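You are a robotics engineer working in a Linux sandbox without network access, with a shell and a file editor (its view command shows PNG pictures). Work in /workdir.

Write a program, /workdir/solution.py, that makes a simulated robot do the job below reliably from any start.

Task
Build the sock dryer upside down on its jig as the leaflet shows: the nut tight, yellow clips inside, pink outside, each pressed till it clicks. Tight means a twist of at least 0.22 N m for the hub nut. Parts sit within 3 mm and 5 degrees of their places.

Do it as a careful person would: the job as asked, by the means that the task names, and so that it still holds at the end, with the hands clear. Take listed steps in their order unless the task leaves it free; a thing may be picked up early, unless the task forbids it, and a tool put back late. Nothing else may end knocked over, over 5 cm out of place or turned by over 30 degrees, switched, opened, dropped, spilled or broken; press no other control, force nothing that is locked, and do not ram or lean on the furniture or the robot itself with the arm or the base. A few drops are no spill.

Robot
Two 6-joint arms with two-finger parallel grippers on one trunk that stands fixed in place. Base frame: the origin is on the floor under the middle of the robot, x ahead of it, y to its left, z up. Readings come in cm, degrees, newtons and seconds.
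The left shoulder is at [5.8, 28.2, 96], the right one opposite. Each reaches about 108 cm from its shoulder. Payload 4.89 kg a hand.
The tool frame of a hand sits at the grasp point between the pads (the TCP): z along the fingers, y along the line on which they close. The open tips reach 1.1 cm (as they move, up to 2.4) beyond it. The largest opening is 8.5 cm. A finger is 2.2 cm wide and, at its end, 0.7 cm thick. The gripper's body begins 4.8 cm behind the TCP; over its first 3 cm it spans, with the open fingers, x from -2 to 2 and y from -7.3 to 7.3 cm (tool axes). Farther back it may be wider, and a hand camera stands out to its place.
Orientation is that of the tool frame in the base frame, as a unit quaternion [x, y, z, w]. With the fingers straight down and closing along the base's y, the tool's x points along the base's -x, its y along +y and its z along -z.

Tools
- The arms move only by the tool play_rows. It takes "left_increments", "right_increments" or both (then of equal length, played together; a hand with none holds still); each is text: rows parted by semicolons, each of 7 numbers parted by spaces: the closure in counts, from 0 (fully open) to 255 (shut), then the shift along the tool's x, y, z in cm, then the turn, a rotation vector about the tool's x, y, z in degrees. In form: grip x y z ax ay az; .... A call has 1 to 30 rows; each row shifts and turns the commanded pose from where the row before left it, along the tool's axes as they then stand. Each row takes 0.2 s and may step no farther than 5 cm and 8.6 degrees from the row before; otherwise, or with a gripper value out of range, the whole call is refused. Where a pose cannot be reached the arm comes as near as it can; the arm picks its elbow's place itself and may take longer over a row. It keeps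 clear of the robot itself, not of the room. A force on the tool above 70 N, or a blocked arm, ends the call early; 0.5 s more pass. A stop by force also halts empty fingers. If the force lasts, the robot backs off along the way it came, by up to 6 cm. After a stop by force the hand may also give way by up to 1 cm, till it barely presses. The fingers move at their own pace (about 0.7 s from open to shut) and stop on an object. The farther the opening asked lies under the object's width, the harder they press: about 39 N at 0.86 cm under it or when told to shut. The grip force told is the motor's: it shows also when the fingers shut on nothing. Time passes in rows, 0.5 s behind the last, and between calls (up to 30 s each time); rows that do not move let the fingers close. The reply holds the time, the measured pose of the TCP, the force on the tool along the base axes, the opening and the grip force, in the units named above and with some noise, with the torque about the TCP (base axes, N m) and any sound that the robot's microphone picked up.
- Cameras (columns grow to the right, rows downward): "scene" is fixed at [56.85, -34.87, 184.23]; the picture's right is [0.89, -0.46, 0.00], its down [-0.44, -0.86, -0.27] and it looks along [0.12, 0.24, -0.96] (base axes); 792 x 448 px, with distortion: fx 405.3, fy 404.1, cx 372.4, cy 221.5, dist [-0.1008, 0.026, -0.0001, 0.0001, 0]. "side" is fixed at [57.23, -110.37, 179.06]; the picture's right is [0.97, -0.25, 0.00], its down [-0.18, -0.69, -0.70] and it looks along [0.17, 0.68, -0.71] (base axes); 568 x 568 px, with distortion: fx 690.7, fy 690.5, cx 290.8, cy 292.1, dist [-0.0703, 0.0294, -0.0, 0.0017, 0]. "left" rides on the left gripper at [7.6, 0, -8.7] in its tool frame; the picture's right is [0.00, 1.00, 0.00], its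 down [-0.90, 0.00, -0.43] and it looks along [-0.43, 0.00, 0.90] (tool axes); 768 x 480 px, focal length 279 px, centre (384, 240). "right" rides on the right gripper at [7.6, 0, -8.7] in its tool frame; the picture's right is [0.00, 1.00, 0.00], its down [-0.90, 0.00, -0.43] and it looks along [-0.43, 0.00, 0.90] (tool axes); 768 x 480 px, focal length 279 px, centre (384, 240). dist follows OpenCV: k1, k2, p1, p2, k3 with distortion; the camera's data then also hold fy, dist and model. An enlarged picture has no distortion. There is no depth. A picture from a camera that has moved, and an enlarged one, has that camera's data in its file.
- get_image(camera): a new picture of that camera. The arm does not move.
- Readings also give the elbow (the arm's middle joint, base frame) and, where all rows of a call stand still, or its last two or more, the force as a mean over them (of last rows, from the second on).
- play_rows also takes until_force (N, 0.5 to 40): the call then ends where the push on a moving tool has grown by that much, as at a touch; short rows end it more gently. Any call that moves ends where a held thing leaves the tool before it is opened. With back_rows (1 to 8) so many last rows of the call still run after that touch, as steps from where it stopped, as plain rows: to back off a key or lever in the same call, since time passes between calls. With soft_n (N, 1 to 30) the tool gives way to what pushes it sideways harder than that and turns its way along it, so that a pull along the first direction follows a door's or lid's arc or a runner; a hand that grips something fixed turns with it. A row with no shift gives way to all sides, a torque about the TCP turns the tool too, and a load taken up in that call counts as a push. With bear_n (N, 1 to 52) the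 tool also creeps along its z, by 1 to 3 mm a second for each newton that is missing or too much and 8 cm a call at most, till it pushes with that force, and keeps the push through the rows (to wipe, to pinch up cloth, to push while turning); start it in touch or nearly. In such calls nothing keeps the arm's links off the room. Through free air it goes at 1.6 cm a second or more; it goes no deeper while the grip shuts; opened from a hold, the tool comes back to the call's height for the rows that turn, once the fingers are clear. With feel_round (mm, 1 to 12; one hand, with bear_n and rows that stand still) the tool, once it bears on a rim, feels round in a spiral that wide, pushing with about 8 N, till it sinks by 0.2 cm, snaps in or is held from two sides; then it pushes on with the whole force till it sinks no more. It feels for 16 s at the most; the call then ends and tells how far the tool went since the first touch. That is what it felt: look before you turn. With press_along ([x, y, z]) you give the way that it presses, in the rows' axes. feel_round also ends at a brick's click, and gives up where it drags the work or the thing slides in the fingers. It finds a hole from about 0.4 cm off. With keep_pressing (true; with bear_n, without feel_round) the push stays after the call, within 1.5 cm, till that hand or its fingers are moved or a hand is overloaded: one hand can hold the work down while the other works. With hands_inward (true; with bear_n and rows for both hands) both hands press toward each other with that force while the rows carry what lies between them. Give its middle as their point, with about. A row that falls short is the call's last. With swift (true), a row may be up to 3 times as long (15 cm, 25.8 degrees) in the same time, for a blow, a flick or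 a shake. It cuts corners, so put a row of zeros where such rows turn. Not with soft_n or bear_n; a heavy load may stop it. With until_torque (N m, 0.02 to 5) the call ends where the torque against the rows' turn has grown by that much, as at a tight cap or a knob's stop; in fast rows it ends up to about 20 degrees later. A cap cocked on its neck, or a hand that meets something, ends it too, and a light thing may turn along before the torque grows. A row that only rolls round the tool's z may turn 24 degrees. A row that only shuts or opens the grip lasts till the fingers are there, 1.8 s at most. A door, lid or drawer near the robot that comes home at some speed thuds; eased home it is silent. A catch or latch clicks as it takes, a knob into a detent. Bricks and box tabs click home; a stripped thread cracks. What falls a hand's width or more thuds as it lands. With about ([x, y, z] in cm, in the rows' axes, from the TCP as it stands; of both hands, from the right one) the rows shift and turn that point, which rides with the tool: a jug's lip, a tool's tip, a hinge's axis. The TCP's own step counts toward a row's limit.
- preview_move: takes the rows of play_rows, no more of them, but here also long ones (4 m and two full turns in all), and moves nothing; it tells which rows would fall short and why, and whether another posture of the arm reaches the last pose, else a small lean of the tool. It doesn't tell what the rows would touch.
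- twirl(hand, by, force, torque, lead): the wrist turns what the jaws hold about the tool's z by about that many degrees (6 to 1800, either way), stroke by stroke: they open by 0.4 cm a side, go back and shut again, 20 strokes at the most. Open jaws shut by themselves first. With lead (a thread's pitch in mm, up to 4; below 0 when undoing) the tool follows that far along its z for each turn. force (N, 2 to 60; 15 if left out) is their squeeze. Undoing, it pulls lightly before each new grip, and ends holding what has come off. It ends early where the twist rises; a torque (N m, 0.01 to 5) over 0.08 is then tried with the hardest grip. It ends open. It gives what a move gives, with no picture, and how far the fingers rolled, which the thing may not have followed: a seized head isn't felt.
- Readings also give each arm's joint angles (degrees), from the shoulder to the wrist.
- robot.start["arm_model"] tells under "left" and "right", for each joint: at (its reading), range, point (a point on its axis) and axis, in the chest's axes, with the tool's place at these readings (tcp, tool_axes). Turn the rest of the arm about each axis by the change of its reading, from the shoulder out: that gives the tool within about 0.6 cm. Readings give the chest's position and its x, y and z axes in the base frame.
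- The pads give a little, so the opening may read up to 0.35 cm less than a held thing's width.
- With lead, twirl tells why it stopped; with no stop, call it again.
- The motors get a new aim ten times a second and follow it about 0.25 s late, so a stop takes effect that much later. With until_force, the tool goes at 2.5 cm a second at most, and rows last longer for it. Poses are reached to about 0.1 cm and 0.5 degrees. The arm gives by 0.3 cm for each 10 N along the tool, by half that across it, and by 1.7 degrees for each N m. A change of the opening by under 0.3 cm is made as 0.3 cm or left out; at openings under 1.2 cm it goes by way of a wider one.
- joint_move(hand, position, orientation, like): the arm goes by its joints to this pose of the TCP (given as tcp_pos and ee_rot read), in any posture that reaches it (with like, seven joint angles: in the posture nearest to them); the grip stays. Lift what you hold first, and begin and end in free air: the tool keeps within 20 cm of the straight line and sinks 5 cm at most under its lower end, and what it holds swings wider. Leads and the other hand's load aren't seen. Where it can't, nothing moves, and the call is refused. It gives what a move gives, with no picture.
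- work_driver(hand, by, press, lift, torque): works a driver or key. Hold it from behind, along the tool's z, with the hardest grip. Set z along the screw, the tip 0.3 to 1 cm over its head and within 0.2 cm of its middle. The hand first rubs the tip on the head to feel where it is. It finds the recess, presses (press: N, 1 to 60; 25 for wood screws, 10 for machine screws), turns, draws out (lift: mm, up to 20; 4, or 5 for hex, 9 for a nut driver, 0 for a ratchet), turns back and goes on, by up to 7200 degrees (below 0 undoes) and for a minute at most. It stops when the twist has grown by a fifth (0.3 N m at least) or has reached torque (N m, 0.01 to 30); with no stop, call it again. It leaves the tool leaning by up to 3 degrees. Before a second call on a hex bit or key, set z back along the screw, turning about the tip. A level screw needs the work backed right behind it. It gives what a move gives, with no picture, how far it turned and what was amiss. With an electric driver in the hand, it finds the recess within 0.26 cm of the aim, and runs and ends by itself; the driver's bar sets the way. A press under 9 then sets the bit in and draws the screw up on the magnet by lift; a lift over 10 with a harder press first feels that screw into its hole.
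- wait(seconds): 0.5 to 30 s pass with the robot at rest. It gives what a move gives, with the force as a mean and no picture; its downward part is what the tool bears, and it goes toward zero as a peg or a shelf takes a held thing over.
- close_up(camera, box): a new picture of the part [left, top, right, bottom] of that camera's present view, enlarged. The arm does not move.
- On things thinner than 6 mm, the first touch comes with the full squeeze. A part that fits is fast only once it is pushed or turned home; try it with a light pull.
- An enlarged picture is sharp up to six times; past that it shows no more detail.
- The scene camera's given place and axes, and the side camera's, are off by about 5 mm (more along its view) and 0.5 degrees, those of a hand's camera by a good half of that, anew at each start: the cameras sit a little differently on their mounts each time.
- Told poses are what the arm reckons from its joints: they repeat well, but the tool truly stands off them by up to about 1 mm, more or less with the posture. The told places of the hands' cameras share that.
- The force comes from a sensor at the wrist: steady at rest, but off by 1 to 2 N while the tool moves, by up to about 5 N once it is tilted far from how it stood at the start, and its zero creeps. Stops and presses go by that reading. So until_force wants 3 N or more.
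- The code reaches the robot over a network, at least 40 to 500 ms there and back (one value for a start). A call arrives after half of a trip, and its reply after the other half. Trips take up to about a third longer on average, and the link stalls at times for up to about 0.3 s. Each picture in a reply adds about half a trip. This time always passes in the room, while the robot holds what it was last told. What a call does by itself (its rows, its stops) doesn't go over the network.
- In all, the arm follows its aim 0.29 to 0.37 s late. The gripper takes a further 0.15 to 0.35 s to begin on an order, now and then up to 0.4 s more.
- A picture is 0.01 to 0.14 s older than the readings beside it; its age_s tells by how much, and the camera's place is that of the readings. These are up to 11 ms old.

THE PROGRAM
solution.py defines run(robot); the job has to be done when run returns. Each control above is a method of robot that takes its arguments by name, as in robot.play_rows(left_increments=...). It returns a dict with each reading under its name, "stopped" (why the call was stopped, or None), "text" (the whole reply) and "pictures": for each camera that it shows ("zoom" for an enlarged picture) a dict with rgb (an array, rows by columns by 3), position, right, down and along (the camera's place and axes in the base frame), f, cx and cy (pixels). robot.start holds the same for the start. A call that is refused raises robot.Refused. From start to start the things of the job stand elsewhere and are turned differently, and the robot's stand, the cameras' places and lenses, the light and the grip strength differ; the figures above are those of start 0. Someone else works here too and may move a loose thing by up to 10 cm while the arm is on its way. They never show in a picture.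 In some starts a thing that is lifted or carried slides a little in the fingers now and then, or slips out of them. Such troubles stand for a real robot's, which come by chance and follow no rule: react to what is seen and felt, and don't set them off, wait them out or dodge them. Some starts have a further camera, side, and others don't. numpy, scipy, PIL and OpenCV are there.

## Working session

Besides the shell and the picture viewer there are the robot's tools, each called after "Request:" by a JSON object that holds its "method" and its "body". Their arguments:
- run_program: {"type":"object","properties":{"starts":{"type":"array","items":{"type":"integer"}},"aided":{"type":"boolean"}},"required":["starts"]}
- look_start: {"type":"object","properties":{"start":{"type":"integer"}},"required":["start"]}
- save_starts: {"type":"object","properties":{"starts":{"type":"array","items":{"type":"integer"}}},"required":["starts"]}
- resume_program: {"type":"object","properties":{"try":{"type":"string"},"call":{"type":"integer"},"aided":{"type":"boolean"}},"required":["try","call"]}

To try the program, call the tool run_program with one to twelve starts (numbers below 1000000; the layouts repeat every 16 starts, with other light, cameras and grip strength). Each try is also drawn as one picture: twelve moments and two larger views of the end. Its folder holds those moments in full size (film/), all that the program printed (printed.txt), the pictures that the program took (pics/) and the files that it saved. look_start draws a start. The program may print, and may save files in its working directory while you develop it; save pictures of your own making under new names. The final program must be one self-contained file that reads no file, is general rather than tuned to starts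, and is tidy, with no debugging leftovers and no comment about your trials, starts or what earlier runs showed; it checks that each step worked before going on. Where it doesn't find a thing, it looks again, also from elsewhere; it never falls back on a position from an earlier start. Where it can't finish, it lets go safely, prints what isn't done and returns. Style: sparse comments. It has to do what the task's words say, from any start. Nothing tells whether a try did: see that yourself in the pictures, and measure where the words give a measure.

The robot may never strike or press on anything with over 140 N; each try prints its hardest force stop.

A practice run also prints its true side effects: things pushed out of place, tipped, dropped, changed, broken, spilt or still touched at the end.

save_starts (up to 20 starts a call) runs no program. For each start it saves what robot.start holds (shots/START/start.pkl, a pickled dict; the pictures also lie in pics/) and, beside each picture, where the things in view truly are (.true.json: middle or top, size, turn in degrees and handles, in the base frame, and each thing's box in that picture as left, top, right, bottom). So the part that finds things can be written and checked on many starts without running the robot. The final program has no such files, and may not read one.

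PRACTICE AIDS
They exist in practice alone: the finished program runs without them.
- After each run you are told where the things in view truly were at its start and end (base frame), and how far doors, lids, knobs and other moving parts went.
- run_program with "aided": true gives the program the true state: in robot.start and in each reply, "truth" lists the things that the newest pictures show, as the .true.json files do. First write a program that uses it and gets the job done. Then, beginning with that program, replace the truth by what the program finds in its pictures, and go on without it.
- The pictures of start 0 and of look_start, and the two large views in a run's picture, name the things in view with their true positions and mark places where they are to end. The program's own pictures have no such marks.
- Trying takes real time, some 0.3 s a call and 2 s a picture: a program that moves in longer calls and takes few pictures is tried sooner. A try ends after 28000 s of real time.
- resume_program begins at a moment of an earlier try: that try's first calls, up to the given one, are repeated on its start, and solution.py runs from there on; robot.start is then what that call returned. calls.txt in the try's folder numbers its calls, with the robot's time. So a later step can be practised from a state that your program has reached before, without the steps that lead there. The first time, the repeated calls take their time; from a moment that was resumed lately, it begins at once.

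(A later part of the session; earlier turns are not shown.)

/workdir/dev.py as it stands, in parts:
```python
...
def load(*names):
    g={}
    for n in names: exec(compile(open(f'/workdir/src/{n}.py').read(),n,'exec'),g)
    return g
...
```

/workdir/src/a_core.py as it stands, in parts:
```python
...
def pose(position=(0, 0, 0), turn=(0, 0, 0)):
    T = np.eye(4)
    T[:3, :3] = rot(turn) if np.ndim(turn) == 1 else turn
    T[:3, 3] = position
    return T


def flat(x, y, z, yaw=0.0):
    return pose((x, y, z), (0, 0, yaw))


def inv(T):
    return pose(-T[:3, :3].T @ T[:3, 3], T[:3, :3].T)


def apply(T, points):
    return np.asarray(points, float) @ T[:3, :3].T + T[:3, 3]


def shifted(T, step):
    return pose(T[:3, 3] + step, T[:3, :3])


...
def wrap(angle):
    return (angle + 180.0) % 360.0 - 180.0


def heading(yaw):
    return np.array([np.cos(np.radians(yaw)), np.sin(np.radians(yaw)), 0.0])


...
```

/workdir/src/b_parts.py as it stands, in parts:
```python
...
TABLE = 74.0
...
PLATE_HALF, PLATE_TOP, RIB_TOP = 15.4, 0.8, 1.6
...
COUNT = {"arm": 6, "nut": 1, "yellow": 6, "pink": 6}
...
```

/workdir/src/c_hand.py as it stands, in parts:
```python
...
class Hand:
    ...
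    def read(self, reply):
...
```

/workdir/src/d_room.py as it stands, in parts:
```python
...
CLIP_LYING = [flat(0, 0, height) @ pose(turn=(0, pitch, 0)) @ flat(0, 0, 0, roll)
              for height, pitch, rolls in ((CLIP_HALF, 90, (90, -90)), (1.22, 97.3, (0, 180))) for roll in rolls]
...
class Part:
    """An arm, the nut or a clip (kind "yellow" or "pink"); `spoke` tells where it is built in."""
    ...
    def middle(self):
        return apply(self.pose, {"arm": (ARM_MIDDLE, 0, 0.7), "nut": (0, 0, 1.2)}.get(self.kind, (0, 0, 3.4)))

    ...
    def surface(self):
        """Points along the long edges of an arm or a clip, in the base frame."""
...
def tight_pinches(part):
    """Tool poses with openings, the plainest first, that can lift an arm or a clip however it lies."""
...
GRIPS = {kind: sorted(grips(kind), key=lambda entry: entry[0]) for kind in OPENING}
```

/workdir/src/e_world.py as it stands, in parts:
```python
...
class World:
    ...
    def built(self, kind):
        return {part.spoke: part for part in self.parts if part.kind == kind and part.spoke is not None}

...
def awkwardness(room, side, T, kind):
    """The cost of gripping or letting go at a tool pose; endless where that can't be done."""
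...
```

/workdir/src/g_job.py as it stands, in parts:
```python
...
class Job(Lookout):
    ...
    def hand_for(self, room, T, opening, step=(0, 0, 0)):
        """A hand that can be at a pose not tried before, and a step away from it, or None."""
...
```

```bash
cd /workdir; cat src/f_look.py
```

```text
# ---------------------------------------------------------------- moving about and finding things

class Lookout(World):
    def __init__(self, robot):
        super().__init__()
        self.robot = robot
        self.hands = [Hand(robot, "left"), Hand(robot, "right")]
        self.scene_shift, self.overview = np.eye(4), None
        self.empty_places, self.last_seen, self.puzzles = [], {}, 0

    def travel(self, hand, goal, margin=1.2):
        for _ in range(2):
            balls = hand_balls(max(hand.opening, hand.width))
            if hand.part:
                balls = np.vstack([balls, placed(hand.held, hand.part.balls())])
            stops = [goal] if self.jig is None else self.room(hand.part).route(hand.side, hand.pose, goal, balls, margin)
            if not hand.move(*stops, settle=1):
                raise Trouble(f"the {hand.side} hand was stopped on its way")
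            if distance(hand.pose, goal) < 1 and np.linalg.norm(turn_between(hand.pose, goal)) < 3:
                return
        raise Trouble(f"the {hand.side} hand fell short")

    def park(self, hand):
        if not hand.is_at_rest():
            self.travel(hand, hand.rest, 2.5)

    def go(self, hand, goal):
        """Goes by a clear way, with the other hand at rest."""
        self.park(self.other(hand))
        self.travel(hand, goal)

    def other(self, hand):
        return self.hands[hand is self.hands[0]]

    def nearest_hand(self, point):
        return self.hands[int(point[1] < 0)]

    def look_at(self, hand, point, size=None, turn=None):
        """Brings the hand's camera over a point, or with `turn` to a side of it, as far as the arm reaches."""
        yaw = np.degrees(np.arctan2(point[1] - hand.sign * SHOULDER_Y, point[0] - SHOULDER_X))
        room = self.room()
        for tilt, away in ((0, 15), (15, 15), (30, 15), (40, 20), (45, 28), (50, 38)):
            T = tool((0, 0, 0), yaw, tilt) @ flat(0, 0, 0, turn or 0)
            T = shifted(T, point - apply(T, (3.4 if turn is None else -1, 0, away)))
            if reaches(hand.side, T) and room.clearance(hand.side, T, hand_balls(hand.width)) > 2:
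                self.go(hand, T)
                return hand.look(point, size)
        raise Trouble("no place to look from")

    def scene(self, at=None, size=None):
        """A picture from the scene camera; with `at`, enlarged to about `size` cm around that point."""
        for hand in self.hands:
            self.park(hand)
        if at is None:
            self.overview = view = View(self.robot.get_image(camera="scene")["pictures"]["scene"])
        else:
            corners = self.overview.project(at + np.array(rings((size / 2, 0))))
            box = np.clip([corners.min(0), corners.max(0)], 0, self.overview.size).astype(int)
            view = View(self.robot.close_up(camera="scene", box=box.ravel().tolist())["pictures"]["zoom"])
        view.camera = self.scene_shift @ view.told
        return view

    def find_fixtures(self):
        view = self.scene()
        jigs = search_jig(view)
        if not jigs:
            raise Trouble("the jig isn't in sight")
        seen, _ = fit_pose([view], JIG_EDGES, jigs[0], reaches=COARSE)
        self.jig = seen
        fits = [fit_pose([view], LEAFLET_EDGES, place, reaches=(2, 1, 0.6, 0.3)) for place in search_leaflet(view)
                if distance(place, self.jig) < 55]
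        leaflet, fit = max(fits, key=lambda entry: entry[1].share(), default=(None, None))
        self.leaflet = leaflet if fit and fit.share() > 0.55 else None
        for hand in self.hands:
            self.calibrate(hand)
        self.jig = self.hands[0].jig
        self.scene_shift = self.jig @ inv(seen)
        if self.leaflet is not None:
            self.leaflet = self.scene_shift @ self.leaflet
        view.camera = self.scene_shift @ view.told
        fits = [fit_pose([view], tagged(BLOCK_EDGES, OUTLINE), place, reaches=COARSE) for place in search_blocks(view)
                if distance(place, self.jig) > PLATE_HALF]
        self.blocks = [place for place, fit in fits if fit.share() > 0.4]
        dbg("fixtures", self.jig[:3, 3], self.leaflet is not None and (self.leaflet[:2, 3], yaw_of(self.leaflet)), [(b[:2, 3], yaw_of(b)) for b in self.blocks])
        self.list_parts(view)

    def calibrate(self, hand):
        """Finds how the hand's camera sits, and where the jig is for this hand, from four sides."""
        hub, views = self.jig[:3, 3], []
        over = hub + (-3, 4 * hand.sign, 16)
        for T in (tool(over, 100 * hand.sign), tool(over), tool(over, -100 * hand.sign),
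                  tool(hub + (3, -2 * hand.sign, 13), -25 * hand.sign, 25)):
            self.go(hand, within_reach(hand.side, T))
            views.append(hand.look())
        items = [(view, JIG_EDGES, lambda x, view=view: inv(view.told @ pose(x[:3], x[3:6])) @ self.jig @ flat(x[6], x[7], 0, x[8]))
                 for view in views]
        fit = Fit(items, np.zeros(9), [0.4] * 6 + [2, 2, 3], (2.5, 1.2, 0.6, 0.3, 0.15, 0.08))
        dbg("calib", fit.x, fit.share(), fit.share(OUTLINE), fit.share(SLOT), fit.share(PIN))
        if fit.share() < 0.5:
            raise Trouble("the jig doesn't look as it should")
        hand.correction = pose(fit.x[:3], fit.x[3:6])
        hand.jig = self.jig @ flat(fit.x[6], fit.x[7], 0, fit.x[8])

    def on_leaflet(self, view, point):
        if self.leaflet is None:
            return False
        board = inv(self.leaflet @ pose(turn=(0, LEAFLET_LEAN, 0)))
        eye, at = apply(board, [view.camera[:3, 3], point])
        _, y, z = eye + (at - eye) * eye[0] / (eye[0] - at[0])
        return at[0] > 0 and abs(y) < LEAFLET_HALF and 0 < z < LEAFLET_LENGTH

    def list_parts(self, view):
        """Adds what lies loose and isn't listed, the likeliest first."""
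        found = []
        for score, place in search_arms(view):
            place, fit = fit_pose([view], ARM_EDGES, place, reaches=COARSE[1:])
            found.append((score + fit.share(OUTLINE, END), Part("arm", place)))
        for score, place in search_nuts(view)[:12]:
            place, fit = fit_pose([view], NUT_EDGES, place, reaches=COARSE[:3])
            found.append((2 * fit.share(), Part("nut", place)))
        for place in self.holes():
            found += [(1 + clip_shows(view, place, kind).mean(), Part(kind, place)) for kind in SOCKET_AT]
        for score, part in sorted(found, key=lambda entry: -entry[0]):
            taken = [other.middle() for other in self.parts if other.kind == part.kind] + self.empty_places
            if score > 1.3 and len(self.of_kind(part.kind)) < COUNT[part.kind] and not self.on_leaflet(view, part.middle()) \
                    and all(np.linalg.norm((point - part.middle())[:2]) > 1.5 for point in taken):
                self.parts.append(part)
                dbg("  listed", part.kind, part.middle(), yaw_of(part.pose), score) if part.kind in ("arm", "nut") else 0

    def hide_parts(self, view, kinds, but=None, margin=0.2):
        for part in self.parts:
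            place = next((hand.pose @ hand.held for hand in self.hands if hand.part is part), part.pose)
            corners = apply(place, part.corners(margin))
            if part.kind in kinds and part is not but and apply(inv(view.camera), corners)[:, 2].min() > 2:
                view.hide(corners)
        return view

    def lose(self, part):
        self.parts = [other for other in self.parts if other is not part]
        self.last_seen[part.kind] = part.middle()
        return Trouble(f"the {NAME[part.kind]} isn't where it was")

    def locate(self, part):
        """Looks at a loose arm or nut from close by."""
        view = self.look_at(self.nearest_hand(part.middle()), part.middle(), 24)
        region = dict(middle=part.middle(), half=(14, 14))
        if part.kind == "arm":
            guesses = [place @ flat(ARM_MIDDLE, 0, 0, turn) @ flat(-ARM_MIDDLE, 0, 0)
                       for _, place in search_arms(view, **region) for turn in (0, 180)]
        else:
            guesses = [place for _, place in search_nuts(view, **region)]
        fits = [fit_pose([view], part_edges(part.kind), place, reaches=COARSE[1:] + (0.08,)) for place in guesses
                if np.linalg.norm(Part(part.kind, place).middle() - part.middle()) < 2.5]
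        place, fit = max(fits, key=lambda entry: entry[1].share(), default=(None, None))
        dbg("locate", part.kind, [(p[:2, 3], round(yaw_of(p)), [round(f.share(t), 2) for t in (OUTLINE, END, HOLE, BORE)]) for p, f in fits])
        if not fit or fit.share() < 0.5 or part.kind == "arm" and is_wrong_side_up([view], place):
            self.empty_places.append(part.middle())
            raise self.lose(part)
        part.pose = place

    def inspect(self, kind, spot):
        """Looks from three sides for a part that may lie anyhow."""
        hand = self.nearest_hand(spot)
        views = [self.hide_parts(self.look_at(hand, spot, 20, turn + (0, 35, -35)[self.puzzles % 3]), {kind, *SOCKET_AT})
                 for turn in (-115, 0, 115)]
        place, fit = fit_fallen(views, kind, spot, self.room())
        dbg("inspect", kind, spot, fit and (place[:3], fit.share(), len(fit.good), truth_of(self.robot, kind, place)))
        if not fit or fit.share() < (0.37 if kind in SOCKET_AT else 0.5):
            self.puzzles += 1
            return False
        if kind == "arm" and is_wrong_side_up(views, place):
            place = place @ pose((0, 0, ARM_TOP), (180, 0, 0))
        part = Part(kind, place)
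        part.fallen = True
        part.settle()
        dbg("settled", part.pose[:3, 3] - place[:3, 3], truth_of(self.robot, kind, part.pose))
        self.parts.append(part)
        return True

    def find_again(self, kind):
        """Looks for a missing part where it was last, then in the scene picture, then all over the table."""
        last = self.last_seen.pop(kind, None)
        places = [] if last is None else [np.array([*last[:2], TABLE])]
        tried = []
        for place in places + [None] + [apply(self.jig, (x, y, 0)) for y in (0, 28, -28, 50, -50) for x in (-10, 12)]:
            view = self.scene() if place is None else self.look_at(self.nearest_hand(place), place)
            spots = search_spots(self.hide_parts(view, {kind}, margin=0.7), kind)
            spots = [spot for spot in spots if not self.on_leaflet(view, spot) and spot[0] < self.jig[0, 3] + 32]
            dbg("spots", kind, place, spots)
            for spot in spots[:3]:
                if all(np.linalg.norm(spot - other) > 3 for other in tried):
                    tried.append(spot)
                    if self.inspect(kind, spot):
                        return
        raise Trouble(f"no {NAME[kind]} in sight")

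    def measure(self, hand, part, reaches=FINE):
        """Makes sure of a resting part from where the hand is."""
        view = hand.look(part.middle(), 14 if part.kind == "arm" else 9)
        if part.fallen:
            self.hide_parts(view, {part.kind, *SOCKET_AT}, but=part)
        standing = part.kind in SOCKET_AT and lean_of(part.pose) < 12
        spread = (0.3, 0.3, 0.02, 1, 1, 4) if standing else (0.1, 0.1, 0.02, 0.05, 0.05, 3) if part.fallen else LEVEL
        place, fit = fit_pose([view], part_edges(part.kind, PEG if standing else None), part.pose, spread, reaches,
                              pose(part.middle()))
        dbg("measure", part.kind, fit.x, fit.share(), len(fit.good), truth_of(self.robot, part.kind, place))
        if fit.share() < (0.3 if part.fallen else 0.42):
            raise self.lose(part)
        part.pose = place

    def measure_held(self, hand, views):
        """Finds how the part sits in the fingers. Returns whether it has slid down or swung in them."""
        kind, before = hand.part.kind, hand.pose @ hand.held
        contact = hand.contact()
        spread = {"arm": (0.4, 0.08, 0.1, 1.5, 3, 1), "nut": (0.3, 0.3, 0.05, 1, 1, 0.05)}.get(kind, (0.1, 0.06, 0.08, 0.4, 2, 0.5))
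        place, fit = fit_pose(views, part_edges(kind), before, spread, frame=contact)
        dbg("held", kind, fit.x, fit.share(), len(fit.good), truth_of(self.robot, kind, place))
        has_slid = False
        if fit.share() < 0.88:
            guesses = [contact @ pose((0, 0, -slide), (0, swing, 0)) @ inv(contact) @ before
                       for swing in range(-12, 13, 4) for slide in (0.15, 0.45, 0.75)]
            spread = (0.3, 0.15, 0.3, 1.5, 4, 1.5) if kind == "arm" else (0.03, 0.06, 0.3, 0.4, 4, 0.5)
            slid = best_fit(views, kind, guesses, spread, lambda guess: contact, (FINE, FINE[2:]))
            dbg("slid", slid[1].share(), len(slid[1].good), (inv(contact) @ slid[0] @ inv(before) @ contact)[:3, 3], turn_between(contact, slid[0] @ inv(before) @ contact), truth_of(self.robot, kind, slid[0]))
            has_slid = rating(kind, *slid) > rating(kind, place, fit) + 5 + 0.15 * len(fit.good)
            if has_slid:
                dbg("SLID")
                place, fit = slid
        if fit.share() < 0.45:
            raise Trouble(f"the {NAME[kind]} isn't in the hand as it should be")
        hand.held = inv(hand.pose) @ place
        return has_slid

    def measure_jig(self, hand, views):
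        edges = JIG_EDGES if len(self.built("arm")) < 6 else tagged(JIG_EDGES, OUTLINE)
        jig, fit = fit_pose(views, edges, hand.jig, (0.2, 0.2, 0.02, 0.05, 0.05, 0.3))
        dbg("jig", fit.x, [round(fit.share(t), 2) for t in (OUTLINE, RIB, SLOT, PIN)])
        return jig

    def measure_hole(self, hand, views, place):
        """Finds a socket by its arm, or a hole by its block."""
        bases = [(np.linalg.norm(arm.middle() - place[:3, 3]), arm.pose, arm) for arm in self.built("arm").values()]
        _, base, arm = min(bases + [(distance(block, place), block, None) for block in self.blocks], key=lambda entry: entry[0])
        edges, spread = (ARM_EDGES, (0.12, 0.12, 0.02, 0.05, 0.05, 2)) if arm else (BLOCK_EDGES, LEVEL)
        guess = hand.jig @ inv(self.jig) @ base
        found, fit = fit_pose(views, edges, guess, spread, (0.8,) + FINE)
        dbg("base", fit.x, [round(fit.share(t), 2) for t in (OUTLINE, END, BORE)], len(fit.good))
        if fit.share() < 0.3:
            return place
        if arm:
            arm.pose = self.jig @ inv(hand.jig) @ found
        return found @ inv(guess) @ place

    def measure_dryer(self):
        """Looks at the whole dryer from above. Returns how far each arm is turned off its slot."""
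        view = self.hide_parts(self.scene(self.jig[:3, 3], 36), SOCKET_AT)
        jig, _ = fit_pose([view], tagged(JIG_EDGES, OUTLINE), self.jig, (0.3, 0.3, 0.3, 0.05, 0.05, 0.3))
        view.camera = self.jig @ inv(jig) @ view.camera
        local = inv(view.camera) @ self.jig

        def hub(x):
            return flat(x[0], x[1], 0, x[2])

        def arm(x, k):
            return self.seats("arm", hub(x), SPOKES[k])[0] @ flat(0, 0, 0, x[3 + k])

        sides = tagged(ARM_EDGES[ARM_EDGES[:, 0] > 2.2], OUTLINE, END)
        items = [(view, HOOK_EDGES, lambda x: local @ hub(x)),
                 (view, NUT_EDGES, lambda x: local @ self.seats("nut", hub(x), 0)[0])]
        items += [(view, sides, lambda x, k=k: local @ arm(x, k)) for k in range(6)]
        spread = [0.2, 0.2, 2] + [3] * 6
        fits = [Fit(items, [0] * 3 + [swing] * 6, spread, (0.8,) + FINE) for swing in (-4, 0, 4)]
        swings = [max(fits, key=lambda fit: fit.good[fit.owners == 2 + k].sum()).x[3 + k] for k in range(6)]
        fit = Fit(items, [0] * 3 + swings, spread, FINE)
        dbg("dryer", fit.x, np.array([fit.good[fit.owners == k].mean() for k in range(8)]), (inv(self.jig) @ jig)[:3, 3])
        if fit.share() < 0.4:
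            raise Trouble("the dryer doesn't look as it should")
        for k, spoke in enumerate(SPOKES):
            self.built("arm")[spoke].pose = self.jig @ arm(fit.x, k)
        for kind in SOCKET_AT:
            for spoke, clip in self.built(kind).items():
                clip.pose = self.seats(kind, self.jig, spoke)[0]
                if clip_shows(view, clip.pose, kind).max() < 0.3:
                    raise self.lose(clip)
        return dict(zip(SPOKES, fit.x[3:]))
```

```bash
cd /workdir; sed -n 1,260p src/g_job.py
```

```text
# ---------------------------------------------------------------- the job

NUT_TORQUE, NUT_PITCH = 0.38, 0.2
PRESS_LIMIT = 52.0
OFF_SLOT, OFF_RIB = 1.15, 0.25
MEETING = "meeting"


class Job(Lookout):
    def __init__(self, robot):
        super().__init__(robot)
        self.tight = self.fumbled = False
        self.swings, self.straight_with = [], 0
        self.tried, self.doubts = [], []

    # ---- picking up and putting down

    def choose(self, parts, goals):
        options = []
        for part in parts:
            for hand in self.hands:
                cost, grip, goal = best_grip(self.room(part), hand.side, part, goals[hand.side])
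                options.append((cost + 1.5 * hand.is_at_rest(), part, hand, grip, goal))
        return min(options, key=lambda option: option[0])

    def goals(self, hand, part, spokes):
        if part.kind == "arm" and lean_of(part.pose) > 45:
            return [(place, MEETING) for place in self.meetings(part, hand.sign)]
        return [(seat, spoke) for spoke in spokes for seat in self.seats(part.kind, hand.jig, spoke)]

    def plan(self, parts, spokes):
        """The part, hand, grip and goal for the plainest move into place, or else to a stand on the way there."""
        part, kind = parts[0], parts[0].kind
        goals = {hand.side: self.goals(hand, part, spokes) for hand in self.hands}
        cost, *choice = self.choose(parts, goals)
        for in_holes in (kind in SOCKET_AT, False):
            if cost == np.inf:
                places = self.free_holes(part) if in_holes else self.free_table(part, part.resting())
                goals = dict.fromkeys(goals, stepping_stones(self.room(part), part, places, goals))
                cost, *choice = self.choose(parts, goals)
        dbg("plan", kind, cost, choice[1].side, choice[2] is not None and (choice[2][:3, 3], choice[2][:3, 0], choice[2][:3, 2], choice[3][0][:3, 3], choice[3][1]))
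        return choice if cost < np.inf else None

    def next_move(self, kind, spokes):
        """Plans for a part that has fallen, if it can be had, or else for the others."""
        if not self.loose(kind):
            self.find_again(kind)
        others = [part for part in self.loose(kind) if not part.fallen]
        for part in self.loose(kind):
            if part.fallen:
                fumbled, self.fumbled = self.fumbled, False
                move = self.plan([part], spokes)
                if (fumbled or not move) and kind != "nut" and (self.lift_out(part) or self.drag(part)):
                    raise Trouble(f"the {NAME[kind]} lay awkwardly and must be laid down anew")
                if move:
                    return move
        if others and kind not in SOCKET_AT:
            others = [min(others, key=lambda part: (part.middle()[1] > 0, part.middle()[0]))]
            self.locate(others[0])
        move = others and self.plan(others, spokes)
        if not move:
            raise Trouble(f"no grip for the {NAME[kind]}")
        return move

    def hover(self, hand, part, grip):
        hand.opening = OPENING[part.kind]
        self.go(hand, raised(part.pose @ grip, HOVER[part.kind]))

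    def reach_down(self, hand, T, kind):
        hand.move(raised(T, HOVER[kind] - 0.5))
        hand.move(T, until_force=5)
        if distance(hand.pose, T) > 0.35:
            raise Trouble(f"the fingers met something by the {NAME[kind]}")

    def pinch(self, hand, kind):
        hand.set_opening(SHUT)
        if not -0.4 < hand.width - HELD_WIDTH[kind] < 0.9:
            raise Trouble(f"the fingers missed the {NAME[kind]}")

    def take(self, hand, part):
        """Shuts the fingers, which draws the part to their middle and lays its faces against the pads."""
        self.pinch(hand, part.kind)
        held = inv(hand.pose) @ part.pose
        x, _, z = apply(inv(part.pose), hand.contact()[:3, 3])
        at = apply(held, (x, 0, 0.6) if part.kind == "arm" else (0, 0, z))
        face = max(np.vstack([held[:3, :3].T, -held[:3, :3].T]), key=lambda normal: normal[1])
        turn = np.degrees(np.cross(face, (0, 1, 0))) * (part.kind != "nut")
        hand.part, hand.held = part, pose(at * (1, 0, 1), turn) @ shifted(held, -at)

    def pick(self, hand, part, grip):
        self.hover(hand, part, grip)
        self.measure(hand, part, (0.8,) + FINE)
        try:
            self.reach_down(hand, part.pose @ grip, part.kind)
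            if not part.fallen:
                self.measure(hand, part)
            self.take(hand, part)
        except Trouble:
            self.fumbled = part.fallen
            self.lose(part)
            raise
        if not hand.rise(1.5, step=0.75):
            raise Trouble(f"the {NAME[part.kind]} didn't come up")
        if part.kind not in SOCKET_AT:
            self.check_held(hand)

    def hand_for(self, room, T, opening, step=(0, 0, 0)):
        """A hand that can be at a pose not tried before, and a step away from it, or None."""
        if not any(distance(T, other) < 0.6 and np.linalg.norm(turn_between(T, other)) < 11 for other in self.tried):
            first = self.nearest_hand(T[:3, 3])
            for hand in (first, self.other(first)):
                if all(reaches(hand.side, at) and reaches(hand.side, raised(at, 8.5), 0.3)
                       and room.clearance(hand.side, at, hand_balls(opening)) > 0.1
                       for at in (shifted(T, share * np.array(step)) for share in (0, 0.5, 1))):
                    self.tried.append(T)
                    return hand

    def lift_out(self, part):
        """Takes a part up by any new pinch that fits. Returns whether there was one."""
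        room = self.room(part)
        for T, opening in tight_pinches(part):
            hand = self.hand_for(room, T, opening)
            if hand:
                dbg("lift_out", hand.side, opening, (inv(part.pose) @ T)[:3])
                hand.opening = opening
                self.go(hand, raised(T, 4))
                hand.move(raised(T, 2), settle=1)
                hand.move(T, until_force=5)
                hand.set_opening(max(SHUT, opening - 2.2))
                hand.part, hand.held = part, inv(hand.pose) @ part.pose
                hand.rise(1.5, step=0.75)
                hand.opening = SHUT
                hand.rise(7, step=1.5)
                return True
        return False

    def drag(self, part):
        """Draws a part toward free room with the shut fingertips pressed on it. Returns whether there was a way."""
        room = self.room(part)
        for step in ways_out(room, self.nearest_hand(part.middle()).side, part)[:8]:
            for T in fingertip_presses(part):
                hand = self.hand_for(room, T, SHUT, step)
                if hand:
                    dbg("drag", hand.side, step, T[:3])
                    hand.opening = SHUT
                    self.go(hand, raised(T, 4))
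                    hand.move(raised(T, 1), settle=1)
                    hand.move(raised(T, -0.8), step=0.2, until_force=3)
                    hand.move(shifted(hand.pose, step), step=0.25, bear_n=3, press_along=hand.downward())
                    hand.rise(4, step=1.5)
                    part.pose = shifted(part.pose, step)
                    self.lose(part)
                    return True
        return False

    def check_held(self, hand):
        point = apply(hand.pose @ hand.held, (3, 0, 0.6) if hand.part.kind == "arm" else (0, 0, 2))
        has_slid = self.measure_held(hand, [hand.look(point, 12)])
        if hand.part.kind == "nut" and (has_slid or lean_of(hand.part.pose) > 4):
            raise Trouble("the nut sits askew in the fingers")

    def let_go(self, hand, kind):
        hand.part = None
        hand.set_opening(OPENING[kind])
        hand.rise(HOVER[kind], step=1.5, settle=1)

    def offset(self, hand, place):
        """How far the held part is from a place, along the base axes."""
        if hand.is_empty():
            raise Trouble(f"the {NAME[hand.part.kind]} slipped out")
        return (hand.pose @ hand.held)[:3, 3] - place[:3, 3]

    def spare_place(self, hand):
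        """A free place on the table for what the hand holds, or None."""
        part = hand.part
        part.pose = hand.pose @ hand.held
        upright = part.kind in SOCKET_AT and lean_of(part.pose) < 45
        level = Part(part.kind, pose(turn=Rotation.align_vectors([UP], [-hand.pose[:3, 2]])[0].as_matrix()) @ part.pose)
        resting = np.eye(4) if upright else level.resting()
        lowest = apply(resting @ inv(hand.held), fingertips(part.kind))[:, 2].min()
        places = self.free_table(part, raised(resting, max(0.0, 0.15 - lowest)))
        cost, goal = best_goal(self.room(part), hand.side, part, inv(hand.held), [(place, None) for place in places])
        return goal[0] if cost < np.inf else None

    def put_down(self, hand, place):
        part = hand.part
        self.go(hand, raised(place, 2) @ inv(hand.held))
        hand.move(raised(place, -0.2) @ inv(hand.held), until_force=4)
        part.pose, part.fallen = place, lean_of(place) > 45
        self.let_go(hand, part.kind)

    def lower_into(self, hand, seat, rim):
        """Lowers the held part past a rim that high over its seat, feeling round where it catches. Returns whether it went in."""
        for height in (rim + 0.5, rim + 0.25):
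            hand.move(raised(seat, height) @ inv(hand.held), settle=1)
        dbg("off", self.offset(hand, seat))
        hand.free_force, hand.heard = hand.force, ""
        hand.move(raised(seat, -0.3) @ inv(hand.held), step=0.2, until_force=6)
        dbg("off", self.offset(hand, seat))
        for radius in (0.07, 0.13, 0.2, 0.3):
            height = self.offset(hand, seat)[2]
            if height < 0.3:
                break
            if radius > 0.15 and hand.part.kind in SOCKET_AT:
                hand.play([hand.pose] * 2, bear_n=6, feel_round=4, press_along=hand.downward())
            else:
                middle = raised(seat, height) @ inv(hand.held)
                if height < rim - 0.08:
                    middle[:2, 3] = hand.pose[:2, 3] + hand.push()[:2] / STIFFNESS[:2]
                circle = [shifted(middle, radius * heading(angle)) for angle in range(0, 390, 30)]
                hand.play(circle + [middle] * 2, bear_n=4, press_along=hand.downward())
            dbg("stir", radius, self.offset(hand, seat))
        return self.offset(hand, seat)[2] < 0.45

    def insert(self, hand, place):
        """Brings a held arm or clip over its place, looks at both and lowers it in. Returns the place as seen."""
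        kind = hand.part.kind
        for _ in range(3):
            seat = self.aim_arm(hand, place) if kind == "arm" else self.aim_clip(hand, place)
            if self.lower_into(hand, seat, HUB_TOP - RIB_TOP if kind == "arm" else PEG_LENGTH):
                return seat
            hand.rise(1)
        raise Trouble(f"the {NAME[kind]} doesn't go into its place")

    # ---- arms

    def add_arm(self):
        part, hand, grip, (place, spoke) = self.next_move("arm", [spoke for spoke in SPOKES if spoke not in self.built("arm")])
        self.pick(hand, part, grip)
        if spoke is None:
            return self.put_down(hand, place)
        if spoke == MEETING:
            return self.hand_over(hand, place)
        part.pose = seat = self.insert(hand, place)
        part.fallen = False
        self.let_go(hand, "arm")
        self.measure(hand, part, (0.8,) + FINE)
        dbg("seated", (inv(seat) @ part.pose)[:3, 3], turn_between(seat, part.pose))
        if distance(part.pose, seat) > 0.3:
            raise self.lose(part)
        part.pose, part.spoke = self.jig @ inv(hand.jig) @ part.pose, spoke

    def aim_arm(self, hand, place):
        self.go(hand, raised(place, 2.6) @ inv(hand.held))
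        views = [hand.look(), hand.look(apply(place, (0.5, 0, 1.5)), 8)]
        self.measure_held(hand, views)
        return self.measure_jig(hand, views) @ inv(hand.jig) @ place

    def hand_over(self, giver, place):
        """Passes an arm to the other hand, which lays it down a quarter turn nearer to upright."""
        part, taker = giver.part, self.other(giver)
        self.go(giver, place @ inv(giver.held))
        self.check_held(giver)
        giver.move(place @ inv(giver.held), settle=1)
        part.pose = taker.jig @ inv(giver.jig) @ giver.pose @ giver.held
        spot = 9.7 if inv(giver.held)[0, 3] < ARM_MIDDLE else 4.0
        frame = pose(apply(part.pose, (spot, 0, 0.6)), self.jig[:3, :3] @ rot((-45 * taker.sign, 0, 0)))
        grip = frame @ pinch(0, -0.4, "arm", 0, 0)
```

```bash
cd /workdir; sed -n 261,501p src/g_job.py
```

```text
        taker.opening = OPENING["arm"] + 0.6
        self.travel(taker, grip @ flat(0, 0, -9))
        taker.move(grip @ flat(0, 0, -2.5))
        taker.move(grip, until_force=5)
        try:
            self.take(taker, part)
        except Trouble:
            taker.set_opening(OPENING["arm"])
            taker.move(grip @ flat(0, 0, -9))
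            raise
        giver.part = None
        giver.set_opening(OPENING["arm"])
        giver.move(giver.pose @ flat(0, 0, -9), step=1.5)
        self.park(giver)
        self.check_held(taker)
        place = self.spare_place(taker)
        if place is None:
            raise Trouble("no free place for the arm")
        self.put_down(taker, place)

    # ---- the nut

    def add_nut(self):
        part, hand, grip, (place, spoke) = self.next_move("nut", [0])
        self.pick(hand, part, grip)
        if spoke is None:
            return self.put_down(hand, place)
        self.go(hand, raised(place, 2.8) @ inv(hand.held))
        self.check_held(hand)
        for height in (1.9, 1.6):
            hand.move(raised(place, height) @ inv(hand.held), settle=1)
        hand.move(raised(place, 0.6) @ inv(hand.held), step=0.2, until_force=4)
        dbg("off", self.offset(hand, place))
        part.pose, hand.part = shifted(place, self.offset(hand, place)), None
        self.twirl(hand, 400)
        part.spoke, part.fallen = 0, False
        self.let_go(hand, "nut")

    def twirl(self, hand, by):
        """Runs the nut down. Returns whether the twist rose."""
        hand.read(self.robot.twirl(hand=hand.side, by=by, lead=10 * NUT_PITCH, force=15, torque=0.08))
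        hand.opening = OPENING["nut"]
        return "rose" in hand.text

    def turn_nut(self):
        part = self.built("nut")[0]
        hand = min(self.hands, key=lambda hand: distance(hand.pose, part.pose))
        seat = self.seats("nut", hand.jig, 0)[0]
        grip = min((grip for cost, grip in GRIPS["nut"] if cost == 0), key=lambda grip: abs(posture(hand.side, seat @ grip)[1] + 40))
        hand.opening = OPENING["nut"]
        self.go(hand, raised(seat @ grip, HOVER["nut"]))
        place, fit = fit_pose([hand.look(apply(seat, (0, 0, 1)), 10)], NUT_EDGES, raised(seat, part.pose[2, 3] - seat[2, 3]),
                              (0.06, 0.06, 1, 1, 1, 0.05), (0.8,) + FINE)
        dbg("nut", fit.x, fit.share(), place[:3, 3] - seat[:3, 3], truth_of(self.robot, "nut", place))
        if fit.share() < 0.35:
            raise self.lose(part)
        part.pose, height = place, max(0.0, place[2, 3] - seat[2, 3])
        self.reach_down(hand, raised(seat @ grip, height), "nut")
        if height > 0.12 and not self.twirl(hand, 720):
            part.pose = raised(seat, max(0.0, height - 2 * NUT_PITCH))
        else:
            hand.move(seat @ grip, until_force=5)
            self.tighten(hand)
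            part.pose = seat
        self.let_go(hand, "nut")

    def tighten(self, hand):
        """Turns on slowly with the hardest grip till the wrist feels the twist."""
        hand.wait()
        rest, peak, turned = hand.torque[2], 0.0, 0.0
        self.pinch(hand, "nut")
        while peak < NUT_TORQUE and posture(hand.side, hand.pose)[1] < ROLL_LIMIT - 20 and turned < 200:
            step = 8 if turned > 10 and peak < 0.08 else 3
            hand.play([hand.pose @ flat(0, 0, 0, step)])
            peak, turned = max(peak, hand.torque[2] - rest), turned + step
        dbg("tight", peak)
        self.tight = peak > 0.32

    # ---- clips

    def add_clip(self, kind):
        spoke = max((spoke for spoke in SPOKES if spoke not in self.built(kind)),
                    key=lambda spoke: self.seats(kind, self.jig, spoke)[0][0, 3])
        part, hand, grip, (place, spoke) = self.next_move(kind, [spoke])
        self.pick(hand, part, grip)
        if lean_of(place) > 45:
            return self.put_down(hand, place)
        part.pose = self.insert(hand, place)
        part.fallen = False
        clicked = spoke is not None and self.press(hand)
        self.let_go(hand, kind)
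        if clicked:
            part.spoke = spoke
        else:
            self.measure(hand, part)
        if spoke is not None and not clicked:
            part.spoke = spoke
            self.doubts.append(f"a {NAME[kind]} stands in its socket, but no click was heard")

    def aim_clip(self, hand, place):
        """Looks from a height at which nothing hides the clip's peg."""
        room = self.room(hand.part)
        for height in (2, 3.5, 5, 6.5):
            over = raised(place, height)
            sight = np.linspace(over[:3, 3], (over @ inv(hand.held) @ hand.mount())[:3, 3], 30)
            if room.gap(np.column_stack([sight, np.zeros(30)])) > 0.5:
                break
        self.go(hand, over @ inv(hand.held))
        views = [hand.look(), hand.look(apply(over, (0, 0, 2.5)), 12)]
        self.measure_held(hand, [self.hide_parts(view, {hand.part.kind}, but=hand.part) for view in views][1:])
        return self.measure_hole(hand, [self.hide_parts(view, SOCKET_AT) for view in views], place)

    def press(self, hand):
        """Presses straight down, harder step by step, with a new grip if need be. Returns whether the clip clicked."""
        start = hand.pose
        for _ in range(3):
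            while "snap" not in hand.heard and hand.push()[2] < PRESS_LIMIT and start[2, 3] - hand.pose[2, 3] < 0.8:
                side = 0.7 * hand.push()[:2] / STIFFNESS[:2]
                if not hand.play([shifted(hand.pose, (*side, -0.6 if hand.push()[2] < 10 else -0.3))] * 2):
                    break
            dbg("pressed", hand.push(), start[2, 3] - hand.pose[2, 3], hand.heard)
            hand.ease()
            if "snap" in hand.heard:
                return True
            hand.set_opening(OPENING[hand.part.kind])
            hand.move(start, settle=1)
            self.pinch(hand, hand.part.kind)
        return False

    # ---- lining up

    def straighten(self):
        """Checks the dryer, and swings back the arm that the nut or a hand has dragged farthest out of line."""
        swings = self.measure_dryer()
        misses = {spoke: apply(inv(self.jig @ flat(0, 0, 0, spoke)) @ arm.pose, (SOCKET_AT["pink"], 0, 0))[1]
                  for spoke, arm in self.built("arm").items()}
        dbg("misses", np.array([misses[s] for s in SPOKES]))
        spoke = max(SPOKES, key=lambda spoke: max(abs(swings[spoke]) / OFF_SLOT, abs(misses[spoke]) / OFF_RIB))
        if abs(swings[spoke]) > OFF_SLOT or abs(misses[spoke]) > OFF_RIB:
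            if len(self.swings) < 16:
                turn = -(swings[spoke] + np.degrees(misses[spoke] / SOCKET_AT["pink"])) / 2
                shortfalls = [wanted for other, wanted in self.swings + [(spoke, turn)] if other == spoke][1:]
                self.swings.append((spoke, turn))
                return self.swing(spoke, turn + np.clip(0.25 * np.sign(turn) + 0.7 * sum(shortfalls), -1.5, 1.5))
            if self.built("pink"):
                self.doubts.append(f"an arm is {abs(swings[spoke]):.1f} degrees out of line")
        self.swings, self.straight_with = [], self.built_count()

    def swing(self, spoke, turn):
        """Turns an arm about its pin, by its outer part or by its pink clip."""
        arm = self.built("arm")[spoke]
        handle = self.built("pink").get(spoke, arm)
        room = self.room(handle)
        options = [(cost + awkwardness(room, hand.side, handle.pose @ grip, handle.kind) + 1.5 * hand.is_at_rest(), hand, grip)
                   for hand in self.hands for cost, grip in GRIPS[handle.kind]
                   if firm(handle.kind, grip) and (inv(arm.pose) @ handle.pose @ grip)[0, 3] > 8]
        cost, hand, grip = min(options, key=lambda option: option[0])
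        if cost == np.inf:
            raise Trouble("no grip to line up an arm")
        self.hover(hand, handle, grip)
        place = hand.jig @ inv(self.jig) @ handle.pose
        self.reach_down(hand, place @ grip, handle.kind)
        self.pinch(hand, handle.kind)
        motion = arm.pose @ flat(0, 0, 0, turn) @ inv(arm.pose)
        hand.move(motion @ place @ grip, step=0.1, settle=2, until_force=12)
        for part in [arm] + [self.built(kind)[spoke] for kind in SOCKET_AT if spoke in self.built(kind)]:
            part.pose = motion @ part.pose
        self.let_go(hand, handle.kind)

    # ---- the whole job

    def free(self, hand):
        """Sets down what the hand holds, however it sits in the fingers, and draws the hand clear."""
        hand.wait()
        part = hand.part
        if part and not hand.is_empty():
            place = self.spare_place(hand)
            if place is not None:
                self.go(hand, raised(place, 4) @ inv(hand.held))
            hand.rise(TABLE - 1.5 - apply(hand.pose @ hand.held, part.corners(0))[:, 2].min(), until_force=4)
        if part:
            part.pose, hand.part = hand.pose @ hand.held, None
            self.lose(part)
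        if hand.opening == SHUT:
            hand.set_opening(max(hand.width + 1, 2.4))
        if hand.pose[2, 3] < TABLE + 9:
            hand.rise(4, step=1.5)

    def recover(self):
        """Frees the hands, and brings the list of loose parts up to date."""
        dropped = [hand.part.kind for hand in self.hands if hand.part]
        for hand in self.hands:
            self.free(hand)
        checkpoint(self)
        for kind in dropped:
            self.find_again(kind)
        self.list_parts(self.scene())
        for kind in list(self.last_seen):
            if len(self.of_kind(kind)) < COUNT[kind]:
                self.find_again(kind)
        self.last_seen.clear()

    def built_count(self):
        return sum(part.spoke is not None for part in self.parts)

    def steps_left(self):
        steps = [(self.jig is not None and self.hands[1].jig is not None and self.blocks, "finding the jig", self.find_fixtures),
                 (len(self.built("arm")) == 6, "the arms", self.add_arm),
                 (self.built("nut"), "the hub nut", self.add_nut),
                 (self.tight, "tightening the nut", self.turn_nut),
                 (self.straight_with or self.built("yellow"), "lining up the arms", self.straighten),
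                 (len(self.built("yellow")) == 6, "the yellow clips", lambda: self.add_clip("yellow")),
                 (len(self.built("pink")) == 6, "the pink clips", lambda: self.add_clip("pink")),
                 (self.straight_with == sum(COUNT.values()), "the last check", self.straighten)]
        return [(name, step) for done, name, step in steps if not done]

    def build(self):
        troubles = 0
        for _ in range(110):
            if not self.steps_left() or troubles > 11:
                break
            try:
                if troubles and self.blocks:
                    self.recover()
                self.steps_left()[0][1]()
                troubles = 0
                checkpoint(self)
            except (Trouble, self.robot.Refused) as trouble:
                print(f"Trouble: {trouble}.")
                dbg("TROUBLE", trouble)
                troubles += 1

    def finish(self):
        for hand in self.hands:
            try:
                self.free(hand)
                self.park(hand)
            except (Trouble, self.robot.Refused) as trouble:
                print(f"Trouble: {trouble}.")
        missing = [name for name, _ in self.steps_left()] + self.doubts
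        print("Not done: " + "; ".join(missing) + "." if missing else "The dryer is built.")
```

```bash
cd /workdir; cp -r src src_bak7; cat dev.py ed.py t4.py t5.py t7.py sm.sh rl.sh; ls runs/035_start58 | head -50 | tr '\n' ' '; nproc
```

```text
import pickle,sys,glob
import numpy as np,cv2
def load(*names):
    g={}
    for n in names: exec(compile(open(f'/workdir/src/{n}.py').read(),n,'exec'),g)
    return g
def draw(fit,k=None,x=None,zoom=1,crop=None):
    from types import SimpleNamespace
    ims={};o=0
    for (view,edges,place),(pts,found,normal) in zip(fit.items,fit.matches):
        if id(view) not in ims: ims[id(view)]=cv2.resize(np.ascontiguousarray(view.rgb[...,::-1].astype('u1')),None,fx=zoom,fy=zoom,interpolation=cv2.INTER_CUBIC)
        im=ims[id(view)];T=place(fit.x);uv=view.pixels(pts@T[:3,:3].T+T[:3,3])
        for i,p in enumerate(uv):
            c=(0,255,0) if fit.good[o+i] else (0,0,255)
            cv2.circle(im,tuple(np.round(((p+.5)*zoom-.5)*16).astype(int)),16,c,-1,cv2.LINE_AA,4)
        o+=len(uv)
    return list(ims.values())
np.set_printoptions(suppress=True,linewidth=160)
def shapefit(G,mk,model,names,x,spread,fixed=(),its=4,reach=(.15,.08)):
    Fit,find_edges,apply=G['Fit'],G['find_edges'],G['apply']
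    x0=np.array(x,float);x=x0.copy();spread=np.array(spread,float);names=dict(names)
    for it in range(its):
        E0=model(**names);items=mk(E0);rc=reach[min(it,len(reach)-1)]
        rows=[find_edges(v,p(x),E0,rc) for v,_,p in items]
        def err(x,E): return np.concatenate([np.sum((v.pixels(apply(p(x),E[r[0],:3]))-r[1])*r[2],1) for (v,_,p),r in zip(items,rows)])
        sc=np.concatenate([v.focal[0]/apply(p(x),E0[r[0],:3])[:,2] for (v,_,p),r in zip(items,rows)])
        for k in range(4):
            E=model(**names);e0=err(x,E)
            J=[(err(x+1e-3*u,E)-e0)/1e-3 for u in np.eye(len(x))]+[(err(x,model(**{**names,n:names[n]+1e-5}))-e0)/1e-5 for n in names]
            lim=np.maximum(.6,sc*rc*.6**(k+1))
            J=np.array(J).T;w=np.concatenate([r[3]>5 for r in rows])/(1+(e0/lim)**2)**2/np.maximum(lim,1)**2*4
            pr=np.r_[spread**-2,[1e10 if n in fixed else 1 for n in names]]
            d=-np.linalg.solve(J.T@(J*w[:,None])+np.diag(pr),J.T@(w*e0)+np.r_[(x-x0)/spread**2,np.zeros(len(names))]);x=x+d[:len(x)]
            for n,dd in zip(names,d[len(x):]):names[n]+=dd
    f=Fit(mk(model(**names)),x,spread,(.06,))
    return x,{k:round(float(v),3) for k,v in names.items()},f
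def lastrun(): return sorted(glob.glob('/workdir/runs/*'))[-1]
def pics(run=None):
    start,log=pickle.load(open((run or lastrun())+'/log.pkl','rb'))
    return {i+1:list(r['pictures'].values())[0] for i,(n,k,r) in enumerate(log) if r.get('pictures')}
def sub(f,a,b):
    p='/workdir/src/'+f;s=open(p).read();assert s.count(a)==1,(f,a,s.count(a));open(p,'w').write(s.replace(a,b))
def between(f,a,b,new):
    p='/workdir/src/'+f;s=open(p).read();i=s.index(a);j=s.index(b,i) if b else len(s);open(p,'w').write(s[:i]+new+s[j:])
def droppy(job, seed, chance, kinds, where='dryer'):
    rng=np.random.default_rng(seed); insert=job.insert; count={}
    def insert2(hand, place):
        kind=hand.part.kind
        if kind in kinds and not hand.part.fallen and rng.random()<chance:
            for _ in range(50):
                r=rng.uniform(3,13)*heading(rng.uniform(0,360)); h=rng.uniform(0,3)
                if where=='any' and rng.random()<0.5: r=np.array([rng.uniform(-8,10),hand.sign*rng.uniform(15,38),0])
                T=(place@inv(hand.held)).copy(); T[:2,3]=job.jig[:2,3]+r[:2]
                balls=np.vstack([hand_balls(2.8),placed(hand.held,hand.part.balls())])
                for k in range(20):
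                    if job.room(hand.part).clearance(hand.side,T,balls)>1.2: break
                    T=raised(T,0.7)
                T=raised(T,h)
                if reaches(hand.side,T): break
            job.go(hand,T); dbg('DROP',kind,r,T[2,3])
            hand.opening=OPENING[kind]; hand.play([shifted(hand.pose,k*0.8*heading(seed*77+len(count))) for k in range(1,5)]); count[len(count)]=1
            hand.set_opening(SHUT)
            raise Trouble('dropped')
        return insert(hand, place)
    job.insert=insert2
    global checkpoint
    cp=checkpoint
    def checkpoint(j):
        del j.insert; cp(j); j.insert=insert2
def droppy(job, seed, chance, kinds, where='dryer'):
    rng=np.random.default_rng(seed); insert=job.insert; count={}
    def insert2(hand, place):
        kind=hand.part.kind
        if kind in kinds and not hand.part.fallen and rng.random()<chance:
            for _ in range(50):
                r=rng.uniform(3,13)*heading(rng.uniform(0,360)); h=rng.uniform(0,3)
                if where=='any' and rng.random()<0.5: r=np.array([rng.uniform(-8,10),hand.sign*rng.uniform(15,38),0])
                T=(place@inv(hand.held)).copy(); T[:2,3]=job.jig[:2,3]+r[:2]
                balls=np.vstack([hand_balls(2.8),placed(hand.held,hand.part.balls())])
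                for k in range(20):
                    if job.room(hand.part).clearance(hand.side,T,balls)>1.2: break
                    T=raised(T,0.7)
                T=raised(T,h)
                if reaches(hand.side,T): break
            job.go(hand,T); dbg('DROP',kind,r,T[2,3])
            hand.opening=OPENING[kind]; hand.play([shifted(hand.pose,k*0.8*heading(seed*77+len(count))) for k in range(1,5)]); count[len(count)]=1
            hand.set_opening(SHUT)
            raise Trouble('dropped')
        return insert(hand, place)
    job.insert=insert2
    global checkpoint
    cp=checkpoint
    def checkpoint(j):
        del j.insert; cp(j); j.insert=insert2
def main(robot):
    job=restore(robot,STATE)
    droppy(job,2,0.6,('yellow','pink'))
    job.build();job.finish()
def main(robot):
    job=restore(robot,STATE)
    n=job.built_count()
    left=job.steps_left
    job.steps_left=lambda: left() if job.built_count()==n else []
    global checkpoint
    cp=checkpoint
    def checkpoint(j):
        f=j.steps_left; del j.steps_left; cp(j); j.steps_left=f
    job.recover()
    job.build()
#!/bin/bash
# summary of runs
for d in "$@"; do echo "== $d: $(tail -1 $d/printed.txt | cut -c1-100) snaps $(grep -c 'heard: snap' $d/log.txt | awk '{print $1/2}') grip $(grep -m1 -A3 '^held' $d/log.txt | grep -o 'w 1[.0-9]* [.0-9]*' | head -1)"
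grep "TROUBLE\|Error\|^tight\|left the tool" $d/log.txt | cut -c1-130
echo "stirs: $(grep '^stir' $d/log.txt | awk '{print $2}' | sort | uniq -c | tr -s ' \n' ' ') press: $(grep '^pressed' $d/log.txt | sed 's/\].*//' | awk '{printf "%d ", $NF}')"
echo "dryer checks: $(grep -c ^dryer $d/log.txt); last $(grep ^dryer $d/log.txt | tail -1 | sed "s/\].*//") $(grep ^misses $d/log.txt | tail -1)"
done
#!/bin/bash
# recovery digest of a run
grep -n -v "^   #\|^       \[\|^off\|^checkpoint\|^base\|^jig\|^slid\|^collars" $1/log.txt | sed -e 's/(array(\[\[.*//' -e 's/array//g' -e 's/  */ /g' -e 's/T:est-true/T/' | cut -c1-${2:-150} | uniq -f1
calls.txt film film.png log.pkl log.txt pics printed.txt solution.py state_101.pkl state_121.pkl state_141.pkl state_155.pkl state_174.pkl state_20.pkl state_207.pkl state_214.pkl state_221.pkl state_232.pkl state_242.pkl state_252.pkl state_261.pkl state_270.pkl state_279.pkl state_288.pkl state_290.pkl state_311.pkl state_333.pkl state_354.pkl state_375.pkl state_386.pkl state_40.pkl state_408.pkl state_431.pkl state_457.pkl state_468.pkl state_489.pkl state_511.pkl state_529.pkl state_553.pkl state_575.pkl state_593.pkl state_60.pkl state_81.pkl 2
```

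```bash
cd /workdir; cat > mc4.py <<'EOF'
import sys,pickle,time
import numpy as np
g={}
import glob
for f in sorted(glob.glob('src/[a-z]_*.py')): exec(compile(open(f).read(),f,'exec'),g)
globals().update(g); g['dbg']=lambda *a:0
def world(path):
    d=pickle.load(open(path,'rb')); job=Job.__new__(Job); job.__dict__.update(d); job.tried=[]
    job.parts=[]
    for x in d['parts']:
        p=Part.__new__(Part); p.fallen=False; p.__dict__.update(x); job.parts.append(p)
    job.hands=[]
    for x in d['hands']:
        h=Hand.__new__(Hand); h.__dict__.update(x); h.part=None; h.pose=h.rest; job.hands.append(h)
    return job
def scatter(job,rng,touch):
    room=job.room()
    while True:
        r=rng.uniform(4,14)*heading(rng.uniform(0,360))
        T=job.jig@flat(r[0],r[1],PLATE_TOP,rng.uniform(0,360))@flat(-3.4,0,0)@CLIP_LYING[rng.integers(2) if rng.random()<.8 else 2]
        p=Part('pink',T); 
        def gap(T):
            s=Part('pink',T).surface(); s[:,2]=np.maximum(s[:,2],TABLE+PLATE_TOP+.3); return room.gap(np.column_stack([s,np.zeros(len(s))]))
        if gap(T)<0.01: continue
        if touch:
            d=heading(rng.uniform(0,360))
            for k in range(60):
                best=None
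                for w in (0,3,-3):
                    m=pose(Part('pink',T).middle()); U=shifted(m@flat(0,0,0,w)@inv(m)@T,0.1*d)
                    if gap(U)>0.01: best=U;break
                if best is None: break
                T=best
            else: continue
            if np.linalg.norm((Part('pink',T).middle()-job.jig[:3,3])[:2])>14: continue
        p.pose=T; p.fallen=True
        return p
if __name__=='__main__':
    job=world(sys.argv[1]); rng=np.random.default_rng(int(sys.argv[2])); print({k:len(job.built(k)) for k in COUNT})
    for i in range(int(sys.argv[3])):
        p=scatter(job,rng,True); job.parts.append(p); room=job.room(p); t=time.time()
        plain=any(awkwardness(room,s,p.pose@gr,'pink')<np.inf for c,gr in GRIPS['pink'] for s in('left','right'))
        res=None
        if not plain:
            job.tried=[]; res=0
            for T,o in tight_pinches(p):
                if job.hand_for(room,T,o):
                    res+=1
                    if res==1: first=(round(o,2),(inv(p.pose)@T)[:3,3].round(1))
                    if res>=5: break
        l=inv(job.jig)@p.pose; m=apply(inv(job.jig),p.middle())
        print(i,'r %.1f az %.0f rel %.0f'%(np.hypot(*m[:2]),np.degrees(np.arctan2(m[1],m[0])),wrap(np.degrees(np.arctan2(l[1,2],l[0,2])-np.arctan2(m[1],m[0])))),plain,res,first if res else '',round(time.time()-t,1),flush=True)
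        job.parts.pop()
EOF
python3 mc4.py runs/035_start58/state_575.pkl 0 24
```

```text
{'arm': 6, 'nut': 1, 'yellow': 4, 'pink': 0}
0 r 11.8 az 79 rel -152 False 2 (np.float64(2.58), array([0.3, 2.5, 6.7])) 0.8
1 r 12.2 az 36 rel -7 False 0  0.5
2 r 10.2 az 158 rel 178 False 0  1.0
3 r 12.2 az -160 rel -159 False 5 (np.float64(2.32), array([0.8, 2.5, 7.1])) 1.0
4 r 13.7 az -72 rel -114 True None  0.0
5 r 10.6 az -66 rel 60 True None  0.0
6 r 13.8 az 83 rel -180 False 0  1.0
7 r 7.0 az 61 rel 165 False 5 (np.float64(2.96), array([-0.6,  2.7,  1.7])) 0.4
8 r 11.1 az 38 rel 178 False 0  0.7
9 r 12.8 az -100 rel -152 False 5 (np.float64(1.9), array([-0. , -2.1,  7.7])) 0.4
10 r 7.1 az -74 rel 179 False 0  1.0
11 r 7.0 az -76 rel -22 False 0  0.9
12 r 9.3 az -40 rel -179 False 0  0.8
13 r 8.7 az 178 rel -108 True None  0.0
14 r 10.5 az 39 rel -14 False 0  0.7
15 r 10.4 az 99 rel 180 False 0  1.1
16 r 7.7 az -105 rel 3 False 5 (np.float64(2.05), array([-0.6,  2.1,  7.6])) 0.6
17 r 12.0 az 160 rel 159 False 5 (np.float64(2.21), array([-0.6,  2.6,  6.7])) 0.6
18 r 10.9 az 158 rel -179 False 0  1.0
19 r 8.7 az 45 rel 7 False 5 (np.float64(2.21), array([0.7, 2.4, 6.2])) 0.3
20 r 8.2 az -59 rel 64 True None  0.0
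21 r 9.1 az -62 rel -130 True None  0.0
22 r 7.0 az 74 rel -162 False 0  0.9
23 r 7.7 az -57 rel -121 True None  0.0
```

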